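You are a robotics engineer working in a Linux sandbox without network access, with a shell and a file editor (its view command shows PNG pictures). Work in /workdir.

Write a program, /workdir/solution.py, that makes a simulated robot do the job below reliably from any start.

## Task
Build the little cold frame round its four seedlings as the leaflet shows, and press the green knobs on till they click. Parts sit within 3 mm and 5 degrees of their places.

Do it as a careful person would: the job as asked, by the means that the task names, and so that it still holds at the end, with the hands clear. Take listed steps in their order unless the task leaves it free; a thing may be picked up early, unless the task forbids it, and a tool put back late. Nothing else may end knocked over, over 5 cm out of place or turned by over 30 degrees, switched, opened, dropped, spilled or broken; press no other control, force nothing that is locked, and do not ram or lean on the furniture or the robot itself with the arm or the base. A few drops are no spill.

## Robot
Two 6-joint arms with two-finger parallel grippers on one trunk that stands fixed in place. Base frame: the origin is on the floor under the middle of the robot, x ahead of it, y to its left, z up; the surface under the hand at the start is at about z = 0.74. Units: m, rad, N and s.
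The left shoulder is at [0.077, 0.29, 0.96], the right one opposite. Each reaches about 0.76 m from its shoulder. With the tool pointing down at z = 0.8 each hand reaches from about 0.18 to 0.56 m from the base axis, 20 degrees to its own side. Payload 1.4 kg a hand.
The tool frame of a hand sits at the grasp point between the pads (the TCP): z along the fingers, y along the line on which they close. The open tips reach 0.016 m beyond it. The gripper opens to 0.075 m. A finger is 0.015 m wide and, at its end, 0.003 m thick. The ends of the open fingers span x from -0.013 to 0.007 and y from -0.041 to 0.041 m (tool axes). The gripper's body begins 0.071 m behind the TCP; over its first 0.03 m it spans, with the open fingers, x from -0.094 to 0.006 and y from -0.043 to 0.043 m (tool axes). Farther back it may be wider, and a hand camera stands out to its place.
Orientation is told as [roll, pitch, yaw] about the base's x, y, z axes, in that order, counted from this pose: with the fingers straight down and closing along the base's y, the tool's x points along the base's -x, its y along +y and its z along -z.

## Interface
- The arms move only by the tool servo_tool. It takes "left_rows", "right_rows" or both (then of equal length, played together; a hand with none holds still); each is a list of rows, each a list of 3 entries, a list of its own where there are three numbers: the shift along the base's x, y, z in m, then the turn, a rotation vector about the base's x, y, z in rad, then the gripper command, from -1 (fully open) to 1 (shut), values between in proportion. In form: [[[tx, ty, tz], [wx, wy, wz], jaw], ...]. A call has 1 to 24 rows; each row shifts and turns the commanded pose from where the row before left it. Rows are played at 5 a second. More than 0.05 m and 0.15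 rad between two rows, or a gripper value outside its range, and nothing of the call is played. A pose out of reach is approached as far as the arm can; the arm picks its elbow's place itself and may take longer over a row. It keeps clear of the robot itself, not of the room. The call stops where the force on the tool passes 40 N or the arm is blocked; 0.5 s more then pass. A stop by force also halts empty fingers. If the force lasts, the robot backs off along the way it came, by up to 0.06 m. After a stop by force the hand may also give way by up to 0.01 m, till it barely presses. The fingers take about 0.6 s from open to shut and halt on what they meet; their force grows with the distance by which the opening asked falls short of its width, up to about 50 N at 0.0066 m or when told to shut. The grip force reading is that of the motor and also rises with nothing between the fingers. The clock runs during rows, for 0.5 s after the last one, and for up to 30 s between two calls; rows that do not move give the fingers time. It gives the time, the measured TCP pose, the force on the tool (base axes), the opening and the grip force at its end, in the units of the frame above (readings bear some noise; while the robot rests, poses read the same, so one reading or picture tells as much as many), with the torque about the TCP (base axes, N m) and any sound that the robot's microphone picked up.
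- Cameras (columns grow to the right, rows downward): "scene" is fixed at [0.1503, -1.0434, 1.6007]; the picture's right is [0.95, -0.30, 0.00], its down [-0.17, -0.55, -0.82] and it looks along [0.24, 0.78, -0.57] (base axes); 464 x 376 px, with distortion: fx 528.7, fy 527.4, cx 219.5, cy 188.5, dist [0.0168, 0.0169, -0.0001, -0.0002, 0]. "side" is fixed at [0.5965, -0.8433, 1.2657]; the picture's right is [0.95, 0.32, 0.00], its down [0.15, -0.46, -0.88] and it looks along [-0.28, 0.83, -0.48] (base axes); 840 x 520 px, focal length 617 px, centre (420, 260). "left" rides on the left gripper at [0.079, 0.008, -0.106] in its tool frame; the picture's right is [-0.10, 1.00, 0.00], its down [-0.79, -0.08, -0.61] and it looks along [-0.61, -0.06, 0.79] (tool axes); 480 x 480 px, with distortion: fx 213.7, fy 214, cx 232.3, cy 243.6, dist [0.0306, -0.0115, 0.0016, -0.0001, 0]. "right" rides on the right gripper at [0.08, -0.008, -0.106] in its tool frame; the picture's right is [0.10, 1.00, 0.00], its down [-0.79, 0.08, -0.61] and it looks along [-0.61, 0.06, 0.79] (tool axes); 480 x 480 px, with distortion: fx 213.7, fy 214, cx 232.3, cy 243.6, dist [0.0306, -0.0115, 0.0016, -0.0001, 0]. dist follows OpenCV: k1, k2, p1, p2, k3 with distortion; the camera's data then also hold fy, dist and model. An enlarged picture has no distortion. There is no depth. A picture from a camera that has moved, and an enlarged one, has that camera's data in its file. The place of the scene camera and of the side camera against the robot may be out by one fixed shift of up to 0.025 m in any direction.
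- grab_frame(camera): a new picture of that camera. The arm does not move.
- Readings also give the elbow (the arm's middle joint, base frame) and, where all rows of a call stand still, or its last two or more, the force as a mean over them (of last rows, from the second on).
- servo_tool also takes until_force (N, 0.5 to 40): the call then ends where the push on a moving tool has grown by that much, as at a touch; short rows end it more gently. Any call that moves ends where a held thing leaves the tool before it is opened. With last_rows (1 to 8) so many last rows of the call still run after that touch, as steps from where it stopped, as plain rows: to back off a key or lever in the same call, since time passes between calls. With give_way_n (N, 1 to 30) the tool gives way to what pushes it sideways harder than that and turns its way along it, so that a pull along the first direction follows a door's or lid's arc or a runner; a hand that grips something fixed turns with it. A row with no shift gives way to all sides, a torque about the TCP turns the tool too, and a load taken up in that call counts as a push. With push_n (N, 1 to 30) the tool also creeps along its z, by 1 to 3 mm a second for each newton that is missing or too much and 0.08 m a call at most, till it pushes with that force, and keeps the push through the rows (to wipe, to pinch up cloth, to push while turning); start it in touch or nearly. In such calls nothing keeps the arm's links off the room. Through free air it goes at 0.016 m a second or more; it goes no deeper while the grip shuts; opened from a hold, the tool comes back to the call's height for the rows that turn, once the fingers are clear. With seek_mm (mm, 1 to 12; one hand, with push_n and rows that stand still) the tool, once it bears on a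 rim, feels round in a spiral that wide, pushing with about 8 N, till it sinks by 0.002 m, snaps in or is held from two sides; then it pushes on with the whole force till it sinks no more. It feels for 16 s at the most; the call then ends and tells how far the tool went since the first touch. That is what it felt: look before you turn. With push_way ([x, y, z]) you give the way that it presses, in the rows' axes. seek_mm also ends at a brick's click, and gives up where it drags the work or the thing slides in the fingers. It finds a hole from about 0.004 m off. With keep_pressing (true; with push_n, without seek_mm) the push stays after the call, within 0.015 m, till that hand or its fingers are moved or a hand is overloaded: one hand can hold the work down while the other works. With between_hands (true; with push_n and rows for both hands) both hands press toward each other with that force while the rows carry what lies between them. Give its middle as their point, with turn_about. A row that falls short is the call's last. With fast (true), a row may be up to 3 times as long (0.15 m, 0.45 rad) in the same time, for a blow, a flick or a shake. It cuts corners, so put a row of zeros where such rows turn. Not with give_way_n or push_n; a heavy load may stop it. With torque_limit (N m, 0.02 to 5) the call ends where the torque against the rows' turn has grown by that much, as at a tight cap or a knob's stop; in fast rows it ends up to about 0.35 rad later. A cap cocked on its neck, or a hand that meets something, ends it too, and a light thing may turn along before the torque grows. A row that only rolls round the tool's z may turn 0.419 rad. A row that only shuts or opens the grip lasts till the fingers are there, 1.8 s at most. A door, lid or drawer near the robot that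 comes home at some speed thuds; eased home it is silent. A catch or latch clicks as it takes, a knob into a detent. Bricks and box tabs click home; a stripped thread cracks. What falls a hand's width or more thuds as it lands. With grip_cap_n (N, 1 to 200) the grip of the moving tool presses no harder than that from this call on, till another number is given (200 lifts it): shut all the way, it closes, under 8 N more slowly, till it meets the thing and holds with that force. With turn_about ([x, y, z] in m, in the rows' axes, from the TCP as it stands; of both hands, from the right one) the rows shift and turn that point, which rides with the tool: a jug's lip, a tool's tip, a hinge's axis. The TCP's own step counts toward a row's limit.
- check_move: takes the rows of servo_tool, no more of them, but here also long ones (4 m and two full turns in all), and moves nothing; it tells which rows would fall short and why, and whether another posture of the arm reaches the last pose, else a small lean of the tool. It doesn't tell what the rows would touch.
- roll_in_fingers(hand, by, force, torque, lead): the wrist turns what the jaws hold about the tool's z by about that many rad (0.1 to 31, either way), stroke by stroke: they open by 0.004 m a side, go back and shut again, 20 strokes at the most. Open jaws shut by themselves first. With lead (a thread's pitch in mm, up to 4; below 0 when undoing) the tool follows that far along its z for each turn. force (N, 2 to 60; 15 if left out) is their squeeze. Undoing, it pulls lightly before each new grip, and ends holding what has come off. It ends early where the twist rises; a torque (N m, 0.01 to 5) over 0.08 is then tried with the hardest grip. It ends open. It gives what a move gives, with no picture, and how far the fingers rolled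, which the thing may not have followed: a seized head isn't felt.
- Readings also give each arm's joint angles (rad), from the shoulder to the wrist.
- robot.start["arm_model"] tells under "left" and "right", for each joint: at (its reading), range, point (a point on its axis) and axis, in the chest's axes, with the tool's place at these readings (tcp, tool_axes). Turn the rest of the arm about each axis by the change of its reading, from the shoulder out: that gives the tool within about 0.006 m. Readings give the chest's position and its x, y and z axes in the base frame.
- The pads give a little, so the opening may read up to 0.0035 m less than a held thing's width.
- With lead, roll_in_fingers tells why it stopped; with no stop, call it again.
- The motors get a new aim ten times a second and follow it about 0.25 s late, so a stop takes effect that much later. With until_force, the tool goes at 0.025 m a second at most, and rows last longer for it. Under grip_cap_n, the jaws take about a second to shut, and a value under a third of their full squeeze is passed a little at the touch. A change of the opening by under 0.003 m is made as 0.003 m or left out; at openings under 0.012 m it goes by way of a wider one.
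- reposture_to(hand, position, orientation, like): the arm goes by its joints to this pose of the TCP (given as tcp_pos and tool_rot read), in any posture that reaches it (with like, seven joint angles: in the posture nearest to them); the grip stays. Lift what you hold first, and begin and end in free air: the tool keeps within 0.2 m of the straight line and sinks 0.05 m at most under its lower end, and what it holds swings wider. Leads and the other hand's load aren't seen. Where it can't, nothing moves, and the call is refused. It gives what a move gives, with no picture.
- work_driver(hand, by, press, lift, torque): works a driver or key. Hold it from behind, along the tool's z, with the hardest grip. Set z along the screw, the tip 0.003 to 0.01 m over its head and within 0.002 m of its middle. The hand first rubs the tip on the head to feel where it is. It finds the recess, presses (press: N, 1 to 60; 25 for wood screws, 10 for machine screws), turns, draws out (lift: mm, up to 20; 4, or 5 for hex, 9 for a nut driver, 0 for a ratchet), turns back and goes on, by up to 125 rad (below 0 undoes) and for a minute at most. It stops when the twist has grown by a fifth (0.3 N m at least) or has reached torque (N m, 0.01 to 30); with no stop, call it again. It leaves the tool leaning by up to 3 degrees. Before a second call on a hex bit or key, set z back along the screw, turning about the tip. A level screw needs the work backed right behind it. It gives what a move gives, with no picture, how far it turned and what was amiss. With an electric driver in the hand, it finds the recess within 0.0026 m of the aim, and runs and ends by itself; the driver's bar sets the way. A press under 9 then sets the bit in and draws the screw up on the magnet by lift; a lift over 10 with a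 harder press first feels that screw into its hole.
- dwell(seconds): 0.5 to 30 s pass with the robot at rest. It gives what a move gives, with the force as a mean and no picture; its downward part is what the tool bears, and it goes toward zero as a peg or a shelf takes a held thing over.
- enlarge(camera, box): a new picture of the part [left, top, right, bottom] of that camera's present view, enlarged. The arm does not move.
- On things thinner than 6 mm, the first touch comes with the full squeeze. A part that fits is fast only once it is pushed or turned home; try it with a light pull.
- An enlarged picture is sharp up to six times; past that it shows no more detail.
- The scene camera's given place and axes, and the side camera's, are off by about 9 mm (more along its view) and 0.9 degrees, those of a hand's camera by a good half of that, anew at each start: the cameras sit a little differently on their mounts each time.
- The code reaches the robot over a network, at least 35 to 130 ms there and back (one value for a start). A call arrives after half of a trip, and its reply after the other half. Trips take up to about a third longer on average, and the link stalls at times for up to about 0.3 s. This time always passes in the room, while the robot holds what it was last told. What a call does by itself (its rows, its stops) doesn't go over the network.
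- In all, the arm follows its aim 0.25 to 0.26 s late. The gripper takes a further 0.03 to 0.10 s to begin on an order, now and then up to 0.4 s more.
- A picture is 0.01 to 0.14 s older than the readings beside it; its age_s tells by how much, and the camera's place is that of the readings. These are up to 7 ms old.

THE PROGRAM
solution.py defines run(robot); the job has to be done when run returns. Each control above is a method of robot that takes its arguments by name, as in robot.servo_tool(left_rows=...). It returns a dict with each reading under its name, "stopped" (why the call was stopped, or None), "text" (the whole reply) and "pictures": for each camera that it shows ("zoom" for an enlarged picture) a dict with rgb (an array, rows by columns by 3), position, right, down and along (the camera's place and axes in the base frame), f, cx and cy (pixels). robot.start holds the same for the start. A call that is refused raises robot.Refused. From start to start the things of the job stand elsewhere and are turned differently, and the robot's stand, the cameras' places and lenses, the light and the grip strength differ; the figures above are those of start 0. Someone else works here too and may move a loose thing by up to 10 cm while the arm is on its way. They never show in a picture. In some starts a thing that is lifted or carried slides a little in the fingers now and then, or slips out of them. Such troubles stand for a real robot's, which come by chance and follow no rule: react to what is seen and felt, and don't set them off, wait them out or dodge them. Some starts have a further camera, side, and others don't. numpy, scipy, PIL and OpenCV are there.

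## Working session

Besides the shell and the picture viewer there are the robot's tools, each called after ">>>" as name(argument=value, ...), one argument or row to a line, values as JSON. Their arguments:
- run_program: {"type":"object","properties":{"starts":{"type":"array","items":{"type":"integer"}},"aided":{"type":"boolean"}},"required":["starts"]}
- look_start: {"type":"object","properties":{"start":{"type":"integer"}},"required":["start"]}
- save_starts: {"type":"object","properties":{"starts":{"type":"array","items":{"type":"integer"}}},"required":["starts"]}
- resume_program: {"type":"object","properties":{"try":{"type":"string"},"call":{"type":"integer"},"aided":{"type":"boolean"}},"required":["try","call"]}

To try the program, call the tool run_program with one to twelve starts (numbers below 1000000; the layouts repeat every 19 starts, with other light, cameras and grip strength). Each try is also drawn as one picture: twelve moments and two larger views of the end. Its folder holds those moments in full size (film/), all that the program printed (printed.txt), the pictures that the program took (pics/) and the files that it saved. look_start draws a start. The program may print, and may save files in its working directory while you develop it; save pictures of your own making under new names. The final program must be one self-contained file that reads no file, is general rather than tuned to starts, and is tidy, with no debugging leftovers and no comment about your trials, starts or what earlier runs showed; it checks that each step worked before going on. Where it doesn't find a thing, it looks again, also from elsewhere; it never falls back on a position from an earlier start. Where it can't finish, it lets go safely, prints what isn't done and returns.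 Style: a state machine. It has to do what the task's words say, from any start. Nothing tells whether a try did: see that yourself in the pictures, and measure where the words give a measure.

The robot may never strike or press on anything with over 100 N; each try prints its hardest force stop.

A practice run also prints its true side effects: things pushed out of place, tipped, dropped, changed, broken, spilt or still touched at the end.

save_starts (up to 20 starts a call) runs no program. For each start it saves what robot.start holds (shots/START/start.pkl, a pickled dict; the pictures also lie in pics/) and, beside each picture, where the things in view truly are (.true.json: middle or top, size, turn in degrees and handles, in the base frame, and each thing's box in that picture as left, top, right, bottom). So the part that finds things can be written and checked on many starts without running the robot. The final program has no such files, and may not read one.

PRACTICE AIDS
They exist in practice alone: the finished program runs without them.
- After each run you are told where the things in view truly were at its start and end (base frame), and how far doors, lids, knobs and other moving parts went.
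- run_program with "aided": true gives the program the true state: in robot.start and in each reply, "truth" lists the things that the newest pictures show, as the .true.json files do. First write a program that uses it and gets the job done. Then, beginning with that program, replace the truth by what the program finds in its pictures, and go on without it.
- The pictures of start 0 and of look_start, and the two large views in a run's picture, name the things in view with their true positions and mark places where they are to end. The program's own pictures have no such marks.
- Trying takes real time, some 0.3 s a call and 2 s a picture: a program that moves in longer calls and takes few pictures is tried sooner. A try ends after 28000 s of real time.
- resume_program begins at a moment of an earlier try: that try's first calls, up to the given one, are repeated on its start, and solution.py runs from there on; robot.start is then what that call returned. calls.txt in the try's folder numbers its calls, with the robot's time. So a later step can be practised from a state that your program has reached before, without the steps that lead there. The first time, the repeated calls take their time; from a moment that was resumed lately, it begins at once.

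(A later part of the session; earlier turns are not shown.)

```bash
cd /workdir; ls; wc -l src/*.py; cat src/f_plan.py
```

```text
dev
pics
runs
shots
solution.py
src
src_017
src_021
src_023
src_026
src_030
src_033
start0
view
    91 src/a_geometry.py
   302 src/b_shapes.py
   276 src/c_vision.py
   327 src/d_arm.py
   376 src/e_bench.py
   358 src/f_plan.py
   451 src/g_job.py
  2181 total
from e_bench import *

# ----------------------------------------------------------------------------
# How each kind of part is held, where it goes, and which grasp suits a move.
# ----------------------------------------------------------------------------

class Handling:
    """How a kind of part is held and put in; given in millimetres, degrees and newtons.

    styles: (height on the part, offset along it, lean of the hand, depth toward the finger tips, cost).
    Each style is tried from a number of bearings. entry: how far above its seat the part first meets it.
    care: the share of the usual room that the hand leaves round the part and other things.
    """

    def __init__(self, kind, width, styles, bearings, lift, hover=0, entry=0, home=3.5, squeeze=200, care=1.0, floor=-100, posts=()):
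        height, along, tilt, depth, costs = np.array(styles, float).T
        grasps = shift(along * MM, 0, height * MM) @ turn('y', -tilt * DEG) @ DOWN @ shift(2 * MM, 0, -depth * MM)
        sunk = floor * MM - carry(grasps, FINGER.skin)[..., 2].min(1)
        grasps = shift(z=sunk.clip(0, None)) @ grasps
        around = [Thing(kind, shift(z=1.0))] + [Thing('post', shift(x * MM, 0, 1.0)) for x in posts]
        free = clearance([Thing('palm', shift(z=1.0) @ grasps, shape=PALM)], around) > 6 * MM
        free &= clearance([Thing('finger', shift(z=1.0) @ grasps, shape=FINGER)], around[1:]) > 3 * MM
        self.grasps = turn('z', np.arange(bearings) * 2 * np.pi / bearings) @ grasps[free, None]
        self.costs = (costs + (abs(tilt - 15) / 35) ** 2)[free, None]
        self.width, self.lift, self.hover, self.entry, self.home = np.array([width, lift, hover, entry, home]) * MM
        self.squeeze, self.care, self.opening = squeeze, care, (width + 4 + 12 * care) * MM
        self.turns = range(0, bearings, max(1, round(SHAPES[kind].symmetry / (2 * np.pi) * bearings)))


def styles(heights, offsets, tilts, depths, price=0.0):
    """Every combination; the first height, offset and depth are the best ones."""
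    return [(h, a, t, d, 0.3 * (h != heights[0]) + price * abs(a) + 1.0 * (d != depths[0]))
            for h, a, t, d in itertools.product(heights, offsets, tilts, depths)]


TILTS = (-15, 0, 10, 20, 30, 40, 50, 60)
HANDLING = {
    'base': Handling('base', 21, styles([-6], [-42, 42], TILTS, [13]), 2, lift=40, floor=-8),
    'pot': Handling('pot', 46, styles([42], [0], TILTS[1:], [2]) + [(43, -short, 64, 11, 1 + short / 3) for short in (0, 4, 7, 10)], 24,
                    lift=60, hover=80, entry=WELL_DEPTH, squeeze=10),
    'post': Handling('post', 22, styles([76, 58], [0], TILTS, [0]), 4, lift=55, hover=60, entry=TENON),
    'short pane': Handling('short pane', 4, styles([82, 64], [0, -20, 20, 35], TILTS, [0], 0.015), 2,
                           lift=35, hover=125, entry=POST_HEIGHT, posts=(-65, 65)),
    'long pane': Handling('long pane', 4, styles([82, 64], [0, -25, 25, -50, 50], TILTS, [0], 0.015), 2,
                          lift=35, hover=125, entry=POST_HEIGHT, posts=(-95, 95)),
    'frame': Handling('frame', 26, styles([5], [0, -15], TILTS, [13], 0.03), 2, lift=40, hover=40, entry=PEG_TOP - POST_HEIGHT, floor=1.5),
    'knob': Handling('knob', 22, styles([16], [0], TILTS[1:], [6]), 24, lift=70, hover=35, entry=11.5, home=5.5, floor=5),
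    'lid': Handling('lid', 20, styles([25], [0], TILTS[1:], [3]), 24, lift=55, hover=40, entry=5.7, home=2.5, floor=8)}
HANDLING['frame'].grasps = turn('z', 90 * DEG) @ HANDLING['frame'].grasps
POT_TILTS = (0, 15, 30, 45, 55, 60, 70, 83, 96, 110, 128, -20, -35, -50, -65, -83, -110)
FALLEN = {
    'pot': Handling('pot', 46, styles([42, 28], [0], POT_TILTS, [4, 10]), 24, lift=60, care=0.5),
    'post': Handling('post', 22, styles([58, 76, 30], [0], (0, 30, 58, 66, 74, 90, 115, -60, -90, -115), [9.5]), 4, lift=55, care=0.5),
    'knob': Handling('knob', 22, styles([16], [0], (0, 25, 50, 83, 110, 130, 148, -50, -83, -110), [10.5, 12.5]), 24, lift=70, care=0.5)}


def handling_at(kind, poses):
    return FALLEN[kind] if kind in FALLEN and np.min(lean(poses)) > LEANING else HANDLING[kind]


def seat_at(x, y, z, yaw=0):
    return shift(x * MM, y * MM, z * MM) @ turn('z', yaw * DEG)


# The leaflet's steps in their order, each with its seats on the base.
SEATS = {'pot': [seat_at(x, y, -WELL_DEPTH) for x, y in WELLS],
         'post': [seat_at(x, y, 0, 180 + 90 * k) for k, (x, y) in enumerate(CORNERS)],
         'short pane': [seat_at(x, 0, 0, 90) for x in (-95, 95)],
         'long pane': [seat_at(0, y, 0) for y in (-65, 65)],
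         'frame': [seat_at(0, 0, POST_HEIGHT)],
         'knob': [seat_at(x, y, POST_HEIGHT + FRAME_HEIGHT) for x, y in CORNERS],
         'lid': [seat_at(x, 0, POST_HEIGHT + LEDGE) for x in (-44.5, 44.5)]}


def rate(arm, tools, rise, opening, obstacles=None, care=1.0):
    """What it costs to bring the hand straight down to each of the tool poses; infinite where it can't be done."""
    costs = np.full(tools.shape[:-2], np.inf)
    usable = (tools[..., 2, :3] @ HAND_CORNERS.T).min(-1) + tools[..., 2, 3] > TABLE
    joints, slack = arm.posture(shift(z=np.array([0, rise / 2, rise + 0.005])) @ tools[usable][:, None])
    reached = slack.min(-1) > 0.03 * care
    usable[usable] = reached
    costs[usable] = 0.08 / slack[reached].min(-1).clip(0.01, None)
    if obstacles is not None and reached.any():
        parts = arm.parts(joints[reached].reshape(-1, 6), opening)
        fingers, rest = [clearance(group, obstacles).reshape(-1, 3).min(1) for group in (parts[:2], parts[2:3] + parts[4:])]
        tight = ramp(fingers, 8 * MM, 0) + 2 * ramp(rest, 25 * MM, 0) + 3 * ((fingers < 1 * MM) | (rest < 5 * MM))
        costs[usable] += np.where((fingers > (3 * care - 2) * MM) & (rest > 5 * care * MM), tight, np.inf)
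    return costs


class Seat(Node):
    """A place for a kind of part, on the table or in a holder.

    The part comes down from hover and first meets the holder at entry; both are heights above the seat.
    """

    def __init__(self, kind, offset, holder, cost=0.0):
        super().__init__(offset, holder)
        handling, self.part, self.cost = HANDLING[kind], None, cost
        self.hover, self.entry = (handling.hover, handling.entry) if holder else (handling.lift, 0.0)
        if holder and holder.kind == 'pane rack':
            self.entry = (SLOT_TOP - SLOT_FLOOR) * MM


Move = collections.namedtuple('Move', 'arm thing grasp seat')
RELEASE_GAP = 3 * MM
RELAY, OUT_OF_REACH = 9.0, 40.0
WALLS = ('pot', 'post', 'short pane', 'long pane', 'frame')


def standing(pose):
    """The pose without the little lean that a part has in its holder."""
    return upright(pose, pose[2, 3]) if lean(pose) < LEANING else pose


def pairing_costs(picks, places):
    """For each part and seat the cost of the best grasp for both, or of a relay between two grasps."""
    direct = (picks[..., None, :, :, :] + places).min((-1, -2, -3))
    apart = picks.min((-1, -2, -3)).clip(None, OUT_OF_REACH)[..., None] + places.min((-1, -2, -3)).clip(None, OUT_OF_REACH)
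    return np.minimum(direct, apart + RELAY)


def cheapest_pairing(costs):
    """The least sum over the last two axes (parts and seats) when each part gets a seat of its own."""
    parts, seats = costs.shape[-2:]
    if parts > seats:
        return cheapest_pairing(np.swapaxes(costs, -1, -2))
    return np.min([costs[..., range(parts), order].sum(-1) for order in itertools.permutations(range(seats), parts)], axis=0)


class Planner(Bench):
    def __init__(self, robot):
        super().__init__(robot)
        self.seats, self.homes, self.failures, self.shifts = {}, {}, [], collections.Counter()

    def lay_out_seats(self):
        self.seats = {kind: [Seat(kind, offset, self.base) for offset in offsets] for kind, offsets in SEATS.items()}

    def free_seats(self, kind):
        return [seat for seat in self.seats[kind] if seat.part is None]

    def unseat(self, thing):
        for seat in self.seats[thing.kind]:
            if seat.part is thing:
                seat.part = None

    def loose(self, *kinds):
        return [thing for kind in kinds for thing in self.all(kind) if all(seat.part is not thing for seat in self.seats[kind])]

    def fallen(self):
        return [thing for thing in self.loose(*FALLEN) if thing.leans()]

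    def ready(self, *kinds):
        return [thing for thing in self.loose(*kinds) if thing not in self.fallen()]

    def fixtures(self, without):
        return [thing for thing in self.things if thing is not without] + [STAND]

    def walls(self):
        return [Thing(kind, seat.pose) for kind in WALLS for seat in self.seats[kind]]

    def lift(self, thing):
        """How far the thing has to be raised to be free."""
        handling = HANDLING[thing.kind]
        return max(handling.lift, handling.hover * (thing.parent is self.base))

    def pick_costs(self, kind, poses, obstacles=None, lift=0.0):
        """Costs by arm, style and bearing, on the last three axes."""
        handling = handling_at(kind, poses)
        tools = poses[..., None, None, :, :] @ handling.grasps
        costs = [rate(arm, tools, max(lift, handling.lift), handling.opening, obstacles, handling.care) for arm in self.arms]
        return np.stack(costs, -3) + handling.costs

    def picks(self, thing):
        """The costs of picking the thing up now. An arm and a lean of the hand that have failed with it cost more."""
        costs = self.pick_costs(thing.kind, standing(thing.pose), self.fixtures(thing), self.lift(thing))
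        tilts = lean(handling_at(thing.kind, thing.pose).grasps)
        for move in self.failures:
            costs[self.arms.index(move.arm)] += 1.5 * (move.thing is thing) * (abs(tilts - lean(move.grasp)) < 5 * DEG)
        return costs

    def place_costs(self, handling, poses, hover, obstacles=None):
        """Costs by arm, style and bearing, with the part turned the best of the ways that look alike."""
        tools = poses[..., None, None, :, :] @ handling.grasps
        costs = np.stack([rate(arm, tools, hover, handling.width + 2 * RELEASE_GAP, obstacles) for arm in self.arms], -3)
        return np.min([np.roll(costs, k, -1) for k in handling.turns], axis=0)

    def seat_costs(self, handling, seats, obstacles=None):
        return self.place_costs(handling, np.array([seat.pose for seat in seats]), seats[0].hover, obstacles)

    def taken(self, seat, thing):
        others = [other for other in self.loose(*SEATS) if other is not thing]
        return clearance([Thing(thing.kind, shift(z=np.linspace(0, seat.hover, 4)) @ seat.pose)], others, table=False).min() < 1 * MM

    def move_of(self, thing, seat, costs):
        arm, style, bearing = np.unravel_index(costs.argmin(), costs.shape)
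        return Move(self.arms[arm], thing, handling_at(thing.kind, thing.pose).grasps[style, bearing], seat)

    def table_stops(self, thing, rest=STANDING):
        """Free places on the table for the thing in this way of resting. Tight ones cost more."""
        yaws = (0, 90)[:1 + bool(thing.shape.symmetry)] if rest is STANDING else range(0, 360, 45)
        x, y, yaw = grid(np.arange(0.27, 0.6, 0.03), np.arange(-0.42, 0.48, 0.03), yaws).T
        poses = shift(x, y, TABLE) @ turn('z', yaw * DEG) @ rest
        room = clearance([Thing(thing.kind, poses)], self.fixtures(thing), table=False) * self.on_table(poses) * self.on_table(shift(x, y))
        return [Seat(thing.kind, poses[k], None, 3 * ramp(room[k], 0.032, 0.015)) for k in np.argsort(-room)[:400] if room[k] > 0.015]

    def stops(self, thing):
        """Places where the thing can be stood on its way."""
        holes = [(seat.offset, self.base) for seat in self.free_seats(thing.kind)]
        if thing.kind == 'post':
            holes += [(seat_at(0, y, BOARD), rack) for rack in self.all('post rack') for y in POST_HOLES]
            holes = [(offset @ turn('z', k * 90 * DEG), holder) for offset, holder in holes for k in range(4)]
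        elif 'pane' in thing.kind:
            holes += [(seat_at(0, y, SLOT_FLOOR), rack) for rack in self.all('pane rack') for y in PANE_SLOTS]
        else:
            return self.table_stops(thing)
        stops = [Seat(thing.kind, offset, holder) for offset, holder in holes]
        return [stop for stop in stops if not self.taken(stop, thing)]

    def plan_relay(self, thing, stops, places, coming=()):
        """A move to one of the stops from which the thing gets on at these costs, also once the coming things stand in the way."""
        picks, handling = self.picks(thing), handling_at(thing.kind, thing.pose)
        if not stops or not np.isfinite(picks.min() + places.min()):
            return None
        poses, costs, hover = np.array([stop.pose for stop in stops]), np.array([stop.cost for stop in stops]), stops[0].hover

        def legs(chosen, obstacles):
            first = picks + self.place_costs(handling, poses[chosen], hover, obstacles)
            second = self.pick_costs(thing.kind, poses[chosen], obstacles and [*obstacles, *coming], hover) + places
            return first, first.min((1, 2, 3)) + second.min((1, 2, 3)) + costs[chosen]

        guesses = np.concatenate([legs(slice(start, start + 50), None)[1] for start in range(0, len(stops), 50)])
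        order = np.argsort(guesses)[:np.isfinite(guesses).sum()]
        for start in range(0, min(len(order), 80), 16):
            likely = order[start:start + 16]
            first, totals = legs(likely, self.fixtures(thing))
            if np.isfinite(totals.min()):
                return self.move_of(thing, stops[likely[totals.argmin()]], first[totals.argmin()])
        return None

    def plan_parking(self, thing):
        """A move that stands the thing where it is easy to get at when its turn comes."""
        places = self.seat_costs(HANDLING[thing.kind], self.free_seats(thing.kind) or self.seats[thing.kind]).clip(None, RELAY).mean(0)
        return self.plan_relay(thing, self.stops(thing), places, [] if thing.kind in WALLS else self.walls())

    def plan_righting(self):
        """A move that stands a fallen part up, or else lays it down so that it is nearer to being stood up."""
        for thing in self.fallen():
            if np.isfinite(self.picks(thing).min()):
                move = self.plan_parking(thing)
                places = self.seat_costs(FALLEN[thing.kind], self.stops(thing)).min(0)
                for rest in RESTS[thing.kind]:
                    if not move and LEANING < lean(rest) < max(lean(thing.pose), np.pi / 2) + 10 * DEG:
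                        move, places = self.plan_relay(thing, self.table_stops(thing, rest), places), np.zeros_like(places)
                if move and self.shifts[thing] < 6:
                    self.shifts[thing] += 1
                    return move
        return None

    def plan_freeing(self):
        """A move that sets aside a neighbour of a fallen part that no hand can get at."""
        for thing in self.fallen():
            if not np.isfinite(self.picks(thing).min()):
                gaps = {other: clearance([thing], [other], table=False)[0] for other in self.all('pot') + self.ready('knob', 'lid', 'frame')}
                for other in sorted(gaps, key=gaps.get):
                    move = other is not thing and gaps[other] < 0.025 and self.shifts[other] < 2 and self.plan_parking(other)
                    if move:
                        self.shifts[other] += 2
                        return move
        return None

    def plan_clearing(self):
        """A move that sets aside a knob or a lid that the walls would shut off."""
        for thing in self.ready('knob', 'lid'):
            obstacles = [other for other in self.fixtures(thing) if other.kind not in WALLS] + self.walls()
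            if self.free_seats('post') and not self.shifts[thing] and self.pick_costs(thing.kind, thing.pose, obstacles).min() > 2.2:
                move = self.plan_parking(thing)
                if move:
                    self.shifts[thing] += 1
                    return move
        return None

    def plan_press(self, seat):
        """A move that takes hold of a knob on its peg."""
        costs = self.picks(seat.part)
        if not np.isfinite(costs.min()):
            raise Trouble('no grasp reaches the loose knob')
        return self.move_of(seat.part, seat, costs)

    def plan_move(self, kind):
        """The move that leaves the rest of the step easiest: near parts and hard seats go first, relays before all."""
        things, seats = self.ready(kind), self.free_seats(kind)
        if not things:
            raise Trouble(f'no grasp gets the fallen {kind} up')
        staying = [other for other in self.fixtures(None) if other not in things]
        later = pairing_costs(self.pick_costs(kind, np.array([standing(thing.pose) for thing in things]), staying),
                              self.seat_costs(HANDLING[kind], seats, staying))
        options = []
        for (i, thing), (j, seat) in itertools.product(enumerate(things), enumerate(seats)):
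            if not self.taken(seat, thing):
                rest = np.delete(np.delete(later, i, 0), j, 1)
                total = 0.7 * later[i, j] + (cheapest_pairing(rest) if rest.size else 0)
                options.append((total + 8 * thing.pose[0, 3] - 0.3 * later[:, j].min(), i, j))
        for _, i, j in sorted(options):
            places = self.seat_costs(HANDLING[kind], [seats[j]], self.fixtures(things[i]))[0]
            costs = self.picks(things[i]) + places
            if costs.min() < RELAY:
                return self.move_of(things[i], seats[j], costs)
            move = self.plan_relay(things[i], self.stops(things[i]), places)
            if move:
                return move
        raise Trouble(f'no grasp gets a {kind} to its place')

    def slides(self, thing):
        """Poses to which the base or the rack can be slid, not far from where it stood, and what each costs."""
        home = self.homes.setdefault(thing, thing.pose)
        places = np.vstack([[0, 0, 0], ring(0.015, 0, count=6), ring(0.03, 0), ring(0.043, 0)])
        poses = (shift(*places.T)[:, None] @ home @ turn('z', np.array([0, -9, 9, -17, 17, -25, 25]) * DEG)).reshape(-1, 4, 4)
        poses = np.concatenate([thing.pose[None], poses])
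        steps = step_between(thing.pose, poses)
        group = self.riders(thing)
        others = [other for other in self.things if other not in group]
        room = np.min([clearance([Thing(part.kind, stepped(thing.pose, share * steps) @ inverse(thing.pose) @ part.pose)
                                  for part in group], others, table=False) for share in (0.5, 1.0)], axis=0)
        costs = 2 + norm(steps[:, :3]) / 0.03 + norm(steps[:, 3:]) / 0.4 + 0.4 * (0.005 - room).clip(0, None) / MM
        costs += (0, 3, np.inf)[min(self.shifts[thing], 2)]
        costs[0] = 0
        return poses, costs

    def plan_slide(self, kind):
        """A move that slides the empty base or the pane rack, if that brings parts or seats into easy reach."""
        rack, = self.all('pane rack')
        base_is_empty = len(self.riders(self.base)) == 1
        if not base_is_empty and 'pane' not in kind:
            return None
        racks, efforts = self.slides(rack)
        bases, base_costs = self.slides(self.base) if base_is_empty else (self.base.pose[None], np.zeros(1))
        efforts = efforts + base_costs[:, None]
        for step in ('post', 'short pane', 'long pane', 'frame'):
            things, seats = self.ready(step), self.free_seats(step)
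            if things and seats:
                sources = [racks @ thing.offset if thing.parent is rack else thing.pose[None] for thing in things]
                picks = self.pick_costs(step, np.stack(np.broadcast_arrays(*sources), 1))
                places = self.place_costs(HANDLING[step], bases[:, None] @ [seat.offset for seat in seats], seats[0].hover)
                efforts = efforts + cheapest_pairing(np.array([pairing_costs(picks, place) for place in places]))
        to_base, to_rack = np.unravel_index(efforts.argmin(), efforts.shape)
        if base_is_empty and to_base:
            handles, goal = [self.base], bases[to_base] @ inverse(self.base.pose)
        elif 'pane' in kind and to_rack:
            handles, goal = self.riders(rack)[1:], racks[to_rack] @ inverse(rack.pose)
        else:
            return None
        costs = [self.pick_costs(handle.kind, standing(handle.pose), self.fixtures(handle))
                 + self.pick_costs(handle.kind, goal @ standing(handle.pose)) for handle in handles]
        best = int(np.argmin([cost.min() for cost in costs]))
        if not np.isfinite(costs[best].min()):
            return None
        return self.move_of(handles[best], Node(goal @ standing(handles[best].pose)), costs[best])
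```

```bash
cd /workdir; cat src/g_job.py
```

```text
from f_plan import *

# ----------------------------------------------------------------------------
# The job, as a state machine: each state is a method that returns the next one.
# ----------------------------------------------------------------------------

SETBACKS = 10


class Lost(Trouble):
    """A thing is not where it should be."""

    def __init__(self, thing):
        super().__init__(f'the {thing.kind} is not where it should be')
        self.thing = thing


def is_flat(thing):
    return thing.kind not in ('pot', 'knob', 'lid')


def grip_doubt(thing, size=1.0):
    """How a held thing may lie otherwise between the pads."""
    sway = 0.2 if is_flat(thing) else size
    return spread(2 * size, 0.25, 2 * size, sway, 2 * size, sway, about=inverse(thing.offset))


def seat_doubt(thing):
    """How a thing may stand otherwise where it has been put."""
    return spread(1, 1, 1, 1, 1, 1 * bool(thing.shape.symmetry))


def straighten(thing):
    """A flat thing lies flat between the pads: takes the rest out of its offset in the hand."""
    if is_flat(thing):
        tool = inverse(thing.offset)
        axis = np.eye(3)[abs(tool[:3, 1]).argmax()]
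        axis *= axis @ tool[:3, 1] / abs(axis @ tool[:3, 1])
        thing.offset = inverse(stepped(tool, [*-axis * (axis @ tool[:3, 3]), *np.cross(tool[:3, 1], axis)]))


def foot_misses(thing, goal):
    """For the corners of the thing's foot: the way from where they would be at the goal to where they are."""
    corners = np.vstack(thing.shape.solids)
    foot = corners[corners[:, 2] < corners[:, 2].min() + 1 * MM] * ((1, 1, 1) if thing.shape.symmetry else (0, 0, 1))
    return carry(thing.pose, foot) - carry(goal, foot)


def level_miss(thing, goal):
    return norm(foot_misses(thing, goal)[:, :2]).max()


def sits_on(thing, seat):
    """Whether the thing is in its seat, turned any of the ways that look alike."""
    off, symmetry = inverse(seat.pose) @ thing.pose, thing.shape.symmetry or 1e-6
    turned = (heading(off) + symmetry / 2) % symmetry - symmetry / 2
    return norm(off[:3, 3]) < 3 * MM and np.hypot(lean(off), turned) < 5 * DEG


def has_clicked(arm):
    return 'snap' in arm.heard or 'click' in arm.heard


class Job(Planner):
    def __init__(self, robot):
        super().__init__(robot)
        self.move, self.origin, self.goal, self.anchor = None, None, None, None
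        self.troubles, self.surveys, self.surveyed, self.unpressed, self.lost = [], 0, False, [], []
        self.unchecked = [['pot'], ['pot', 'post'], ['lid']]

    def run(self):
        state = self.wake
        while state:
            try:
                state = state()
            except Trouble as trouble:
                self.troubles.append(trouble)
                state = self.recover if len(self.troubles) <= SETBACKS else self.give_up

    # Before the building.

    def wake(self):
        """Calibrates each arm by looking at the base from many postures."""
        for arm in self.arms:
            self.park(arm)
        sightings, tips, misfits, self.base = [], {}, np.zeros(0), None
        for arm in self.arms:
            self.find_base(arm)
            for count, _ in enumerate(self.tour(arm, self.varied_postures(arm, 7 + len(self.troubles)))):
                if arm not in tips and (seen := self.sight_fingers(arm)) is not None:
                    tips[arm] = seen
                view = self.look(arm, self.base.corners(), 25)
                pose = self.sight_base(view)
                if pose is not None:
                    pose = pose @ turn('z', np.pi * (pose[:2, 0] @ self.base.pose[:2, 0] < 0))
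                    sightings.append((arm, arm.read_joints(), inverse(view.pose) @ pose))
                if sightings and (count == 1 or count >= 6):
                    misfits = self.calibrate(sightings, tips)
            self.park(arm)
        if len(tips) < 2 or (misfits < 6).sum() < 0.8 * max(14, len(misfits)):
            raise Trouble('the arms are not calibrated')
        self.things.append(self.base)
        self.lay_out_seats()
        return self.survey

    def half_table(self, arm):
        return grid(np.arange(0.24, 0.8, 0.04), np.arange(-0.1, 0.6, 0.04) * -arm.side, [TABLE])

    def find_base(self, arm):
        middle = grid(np.arange(0.3, 0.6, 0.04), np.arange(-0.15, 0.3, 0.04), [TABLE])
        for _ in self.tour(arm, self.cover(arm, middle, 3 + len(self.troubles))):
            pose = self.sight_base(self.look(arm))
            if pose is not None:
                self.base = self.base or Thing('base', upright(pose, TABLE + BOARD * MM))
                return
        raise Trouble('the base is not to be seen')

    def survey(self):
        """Finds whatever is not known yet, and the holders anew. Each survey looks from more places than the last."""
        self.surveys += 1
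        views = []
        for arm in self.arms:
            arm.opening = 0.0
            views += [self.look(arm) for _ in self.tour(arm, self.cover(arm, self.half_table(arm), min(3 + self.surveys, 7)))]
            self.park(arm)
        for holder in [self.base] + self.racks():
            self.find_again(holder, views)
        for kind in GREENS:
            spots = Spots(kind, views)
            self.lost += [thing for thing in self.loose(kind) if thing not in self.lost and spots.votes(thing.mark()[None]) < Spots.LEAST]
        for kind in self.missing():
            self.spot(kind, views)
        if self.missing():
            raise Trouble(f'a {self.missing()[0]} is not to be seen')
        for rack in self.racks():
            if len(self.riders(rack)) > 1:
                self.check_rack(rack)
        if self.table is None:
            self.outline_table()
        for thing in list(self.lost):
            if self.seek(thing, views, [other for other in self.things if other not in self.lost]):
                self.lost.remove(thing)
        if self.lost:
            raise Trouble(f'a {self.lost[0].kind} is not to be found')
        self.surveyed = True
        return self.choose

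    # One part after another.

    def choose(self):
        self.move = None
        if not self.surveyed:
            return self.survey
        if any('pop' in arm.heard for arm in self.arms):
            self.unpressed = [seat for seat in self.seats['knob'] if seat.part]
        for arm in self.arms:
            arm.heard = ''
        kind = next((kind for kind in self.seats if self.free_seats(kind)), None)
        if self.unpressed:
            self.move = self.plan_press(self.unpressed[0])
        elif self.unchecked and not any(map(self.free_seats, self.unchecked[0])):
            return self.inspect
        elif kind:
            self.move = (self.plan_righting() or self.plan_freeing() or self.plan_slide(kind) or self.plan_clearing()
                         or self.plan_move(kind))
        return self.grasp if self.move else self.finish

    def reach(self, arm, tool, rise):
        """Takes the hand to a height above the tool pose."""
        postures = arm.posture(shift(z=np.array([0, rise])) @ tool)[0]
        self.make_way(arm, postures)
        self.travel(arm, postures[1])

    def observe(self, arms, thing, freedom, holder, points, sure):
        return self.match([self.look(arm, points, 25) for arm in arms], thing, freedom, holder, sure)

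    def sight(self, arms, thing, size=1.0):
        """Measures a thing that stands on the table or in its holder. Tells whether it is there."""
        return self.observe(arms, thing, size * holder_doubt(thing), thing.parent, thing.corners(), CERTAIN * (size >= 1))[0] >= FOUND

    def grasp(self):
        arm, thing, grasp, seat = self.move
        handling = HANDLING[thing.kind]
        arm.opening = handling_at(thing.kind, thing.pose).opening
        self.reach(arm, standing(thing.pose) @ grasp, handling.lift)
        eyes = [arm]
        if not self.sight(eyes, thing):
            eyes = [arm, self.other(arm)]
            self.watch(eyes[1], thing.corners(), 40 * DEG)
            if not self.sight(eyes, thing):
                raise Lost(thing)
        for _ in range(3):
            arm.bring(standing(thing.pose) @ grasp, until_force=12)
            self.sight(eyes, thing, 0.4)
            miss = norm((standing(thing.pose) @ grasp - arm.hand.pose)[:3, 3] * (1, 1, 0.7))
            if miss < 1.8 * MM:
                break
        if miss > 6 * MM:
            raise Trouble(f'the {arm.name} hand does not get round the {thing.kind}')
        off = untwist(inverse(arm.hand.pose) @ thing.pose @ grasp)
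        arm.grip(0.0, grip_cap_n=handling.squeeze)
        self.check_hold(arm, thing)
        if not isinstance(seat, Seat):
            return self.slide
        if seat in self.unpressed:
            self.anchor = arm.hand.pose
            return self.press
        self.origin, lift = Seat(thing.kind, standing(thing.offset), thing.parent), self.lift(thing)
        thing.parent, thing.offset = arm.hand, twist(off * (1, 0, 1, 1, 1, 1)) @ inverse(grasp)
        arm.held = thing
        self.unseat(thing)
        arm.glide([[0, 0, height, 0, 0, 0] for height in np.linspace(0, lift, int(lift / 0.04) + 2)[1:]])
        return self.carry

    def slide(self):
        arm, handle, _, goal = self.move
        holder, start = handle.parent or handle, standing(handle.pose)
        self.shifts[holder] += 1
        moves = stepped(start, np.linspace(0, 1, 9)[1:, None] * step_between(start, goal.pose)) @ inverse(start)
        arm.glide(step_between(arm.hand.pose, moves @ arm.hand.pose))
        holder.offset = moves[-2] @ holder.offset
        arm.grip(HANDLING[handle.kind].opening)
        arm.rise(HANDLING[handle.kind].lift)
        if holder is not self.base:
            self.check_rack(holder)
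        elif not self.sight([arm], holder, 1.5):
            raise Lost(holder)
        return self.choose

    def holds(self, arm, thing):
        width = HANDLING[thing.kind].width
        return max(1.5 * MM, 0.8 * width - 0.5 * MM) < arm.read('width') < width + 2 * MM

    def check_hold(self, arm, thing):
        if not self.holds(arm, thing):
            raise Lost(thing)

    def best_turn(self, seat):
        """How to turn the held part at the seat, or None if the arm can't bring it there as it is held."""
        arm, thing = self.move[:2]
        handling = HANDLING[thing.kind]
        turns = turn('z', np.array(handling.turns) * 2 * np.pi / handling.grasps.shape[1])
        costs = rate(arm, seat.pose @ turns @ inverse(thing.offset), seat.hover, handling.width + 2 * RELEASE_GAP, self.fixtures(thing), 0.1)
        return Node(turns[costs.argmin()], seat) if np.isfinite(costs.min()) else None

    def carry(self):
        arm, thing, _, seat = self.move
        self.check_hold(arm, thing)
        straighten(thing)
        self.observe([arm], thing, grip_doubt(thing), None, thing.corners(), FOUND)
        self.goal = self.best_turn(seat)
        if not self.goal:
            raise Trouble(f'the {thing.kind} can not be brought to its place as it is held')
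        self.reach(arm, self.goal.pose @ inverse(thing.offset), seat.hover)
        if seat.parent:
            self.watch(self.other(arm), self.scene_points(), 35 * DEG)
        return self.insert

    def scene_points(self):
        """Corners of a box around the seat and the part that hangs over it."""
        thing, seat = self.move.thing, self.move.seat
        corners = np.vstack(thing.shape.solids)
        half = np.maximum(abs(corners[:, :2]).max(0) + 0.012, 0.055 if thing.kind == 'knob' else 0.04)
        return carry(self.goal.pose, block(*half, (-0.01, seat.entry + min(corners[:, 2].max(), 0.05))))

    def measure(self, size=1.0):
        """Measures the part against its seat, with the cameras of both hands. Gives its matching share."""
        arm, thing, _, seat = self.move
        if arm.held:
            self.check_hold(arm, thing)
            straighten(thing)
        freedom = grip_doubt(thing, size) if arm.held else seat_doubt(thing)
        points = np.vstack([self.scene_points(), thing.corners()])
        sure = (CERTAIN if size >= 1 else CONFIRMED) if arm.held else 0.0
        share, holder_share = self.observe(self.arms if seat.parent else [arm], thing, freedom, seat.parent, points, sure)
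        if seat.parent and holder_share < FOUND:
            raise Lost(seat.parent)
        return share

    def align(self, offset, tolerance):
        """Brings the held part to an offset from its seat."""
        arm, thing, _, seat = self.move
        for attempt in range(7):
            goal = offset @ self.goal.pose
            poised = norm((thing.pose - goal)[:3, 2]) < 3 * DEG and abs((thing.pose - goal)[2, 3]) < 2 * MM
            if poised and level_miss(thing, goal) < tolerance * (1 + 0.1 * attempt):
                return
            arm.bring(goal @ inverse(thing.offset), until_force=10)
            self.measure(0.5)

    def height(self):
        """How far the part's foot is above its seat, at the highest."""
        return foot_misses(self.move.thing, self.goal.pose)[:, 2].max()

    def lower(self):
        """Lets the part down, at first only into the mouth of its seat. Tells whether it has gone all the way."""
        arm, thing, _, seat = self.move
        self.anchor = arm.hand.pose
        for level in (max(seat.entry - 7 * MM, -3 * MM), -3 * MM):
            if self.height() > max(level, 0) + 1 * MM:
                if arm.rise(level - self.height(), until_force=8) or self.height() > max(level, 0) + 4.5 * MM:
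                    break
        self.measure(0.7)
        return self.height() < HANDLING[thing.kind].home and level_miss(thing, self.goal.pose) < 4 * MM

    def insert(self):
        """Tries the seat till the part goes in, each time a little farther from where the cameras have it."""
        arm, thing, _, seat = self.move
        self.measure()
        if 'pane' in thing.kind:
            self.align(shift(z=seat.hover), 1.5 * MM)
        for attempt in range(9):
            aside = 0.3 * MM * max(attempt - 1, 0) * np.array([np.cos(2.4 * attempt), np.sin(2.4 * attempt)])
            self.align(shift(*aside, seat.entry + 3 * MM), 1.0 * MM if seat.parent and thing.kind != 'pot' else 1.4 * MM)
            if self.lower():
                return self.press if seat in self.seats['knob'] else self.release
            arm.rise(seat.entry + 5 * MM - self.height())
            if attempt % 3 == 2 and seat.parent:
                self.watch(self.other(arm), self.scene_points(), 35 * DEG, away=0.15)
            self.measure()
        raise Trouble(f'the {thing.kind} does not go in')

    def press(self):
        """Pushes the knob down, harder and harder, till it clicks. One that has clicked before may stay silent."""
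        arm, seat = self.move.arm, self.move.seat
        for force in (6, 11, 16, 20, 24, 27, 30, 33, 35, 35):
            if has_clicked(arm) or arm.bear(force, self.anchor):
                break
        for _ in range(5):
            if arm.load() > 3:
                arm.bear(1, self.anchor)
        if seat in self.unpressed:
            self.unpressed.remove(seat)
        elif not has_clicked(arm):
            raise Trouble('the knob does not click')
        return self.release

    def release(self):
        arm, thing, _, seat = self.move
        arm.grip(HANDLING[thing.kind].width + 2 * RELEASE_GAP)
        arm.held = None
        thing.ride(seat.parent)
        arm.rise(min(seat.hover, 0.06))
        return self.choose if seat.part is thing else self.verify

    def verify(self):
        """Checks that the part stays where it was put, from further places before it is taken to be amiss."""
        arm, thing, _, seat = self.move
        final, seen = seat in self.seats[thing.kind], False
        for elevation in (None, 55, 35):
            if elevation:
                self.watch(arm, self.scene_points(), elevation * DEG, away=0.12)
            thing.offset = seat.offset @ self.goal.offset
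            seen = self.measure() >= CONFIRMED
            if seen and (not final or thing.kind == 'knob' or sits_on(thing, seat)):
                break
        else:
            raise Trouble(f'the {thing.kind} is not in its place') if seen else Lost(thing)
        if not final:
            return self.choose
        if thing.kind == 'knob' and not has_clicked(arm):
            self.unpressed.append(seat)
        seat.part = thing
        if thing.kind == 'frame':
            for upper in self.seats['knob'] + self.seats['lid']:
                upper.offset, upper.parent = inverse(seat.offset) @ upper.offset, thing
        return self.choose

    def inspect(self):
        """Looks a finished step over with both hands. A part that has come out of its place is put in anew."""
        seats = [seat for kind in self.unchecked[0] for seat in self.seats[kind]]
        points = np.vstack([seats[0].parent.corners()] + [seat.part.corners()[::8] for seat in seats])
        for elevation, away in ((45, 0.0), (65, 0.12)):
            for arm in self.arms:
                self.watch(arm, points, elevation * DEG, away)
            views = [self.look(arm, points, 25) for arm in self.arms]
            shares = [self.match(views, seat.part, seat_doubt(seat.part), seat.parent)[0] for seat in seats]
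            seats = [seat for seat, share in zip(seats, shares) if share < CONFIRMED or not sits_on(seat.part, seat)]
            if not seats:
                self.unchecked.pop(0)
                return self.choose
        thing = seats[0].part
        self.unseat(thing)
        raise Lost(thing)

    # Setbacks, and the end.

    def refuge(self):
        """Where to put the held part down: as near as can be to where it came from, and not where that has failed."""
        thing = self.move.thing
        failed = [move.seat.pose for move in self.failures if move.thing is thing]

        def effort(stop):
            return norm((stop.pose - self.origin.pose)[:3, 3]) + any(norm((stop.pose - pose)[:3, 3]) < 0.01 for pose in failed)

        return next(filter(self.best_turn, sorted([self.origin] + self.stops(thing), key=effort)[:40]), None)

    def recover(self):
        """Frees the hand, putting a held part down, and has the table surveyed anew."""
        trouble, self.surveyed = self.troubles[-1], False
        if not self.seats:
            return self.wake
        lost = [trouble.thing] if isinstance(trouble, Lost) else []
        if self.move:
            arm, thing, _, seat = self.move
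            self.failures.append(self.move)
            near_seat = norm((thing.pose - seat.pose)[:2, 3]) < 0.02
            arm.grip(arm.opening)
            if arm.held and self.holds(arm, thing):
                arm.rise(np.clip(seat.pose[2, 3] + seat.hover - thing.pose[2, 3], 0, seat.hover) * near_seat)
                refuge = self.refuge()
                if not refuge:
                    return self.give_up
                self.move = self.move._replace(seat=refuge)
                return self.carry
            if arm.held and near_seat:
                return self.release
            if arm.held:
                thing.parent, thing.offset = self.origin.parent, self.origin.offset
                lost.append(thing)
            self.let_go(arm, thing)
        self.lost = [thing for thing in self.loose(*SEATS) if thing in self.lost + lost]
        return self.choose

    def let_go(self, arm, thing):
        handling = HANDLING[thing.kind]
        arm.held = None
        arm.grip(handling.opening)
        arm.rise(np.clip(0.96 - arm.hand.pose[2, 3], 0, handling.lift))

    def give_up(self):
        """Lowers a held part till it rests, lets go and tells what is left to do."""
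        if self.move:
            arm, thing = self.move[:2]
            if arm.held:
                arm.rise(TABLE - thing.corners()[:, 2].min(), until_force=6)
                thing.ride(None)
            self.let_go(arm, thing)
        left = [f'{len(self.free_seats(kind))} x {kind}' for kind in self.seats if self.free_seats(kind)]
        left += ['a knob that may be loose'] * bool(self.unpressed)
        print(f'Stopped, since {self.troubles[-1]}. Not done: {", ".join(left) if self.seats else "all of it"}.')
        return self.finish

    def finish(self):
        for arm in self.arms:
            self.park(arm)
        return None


def run(robot):
    Job(robot).run()
```

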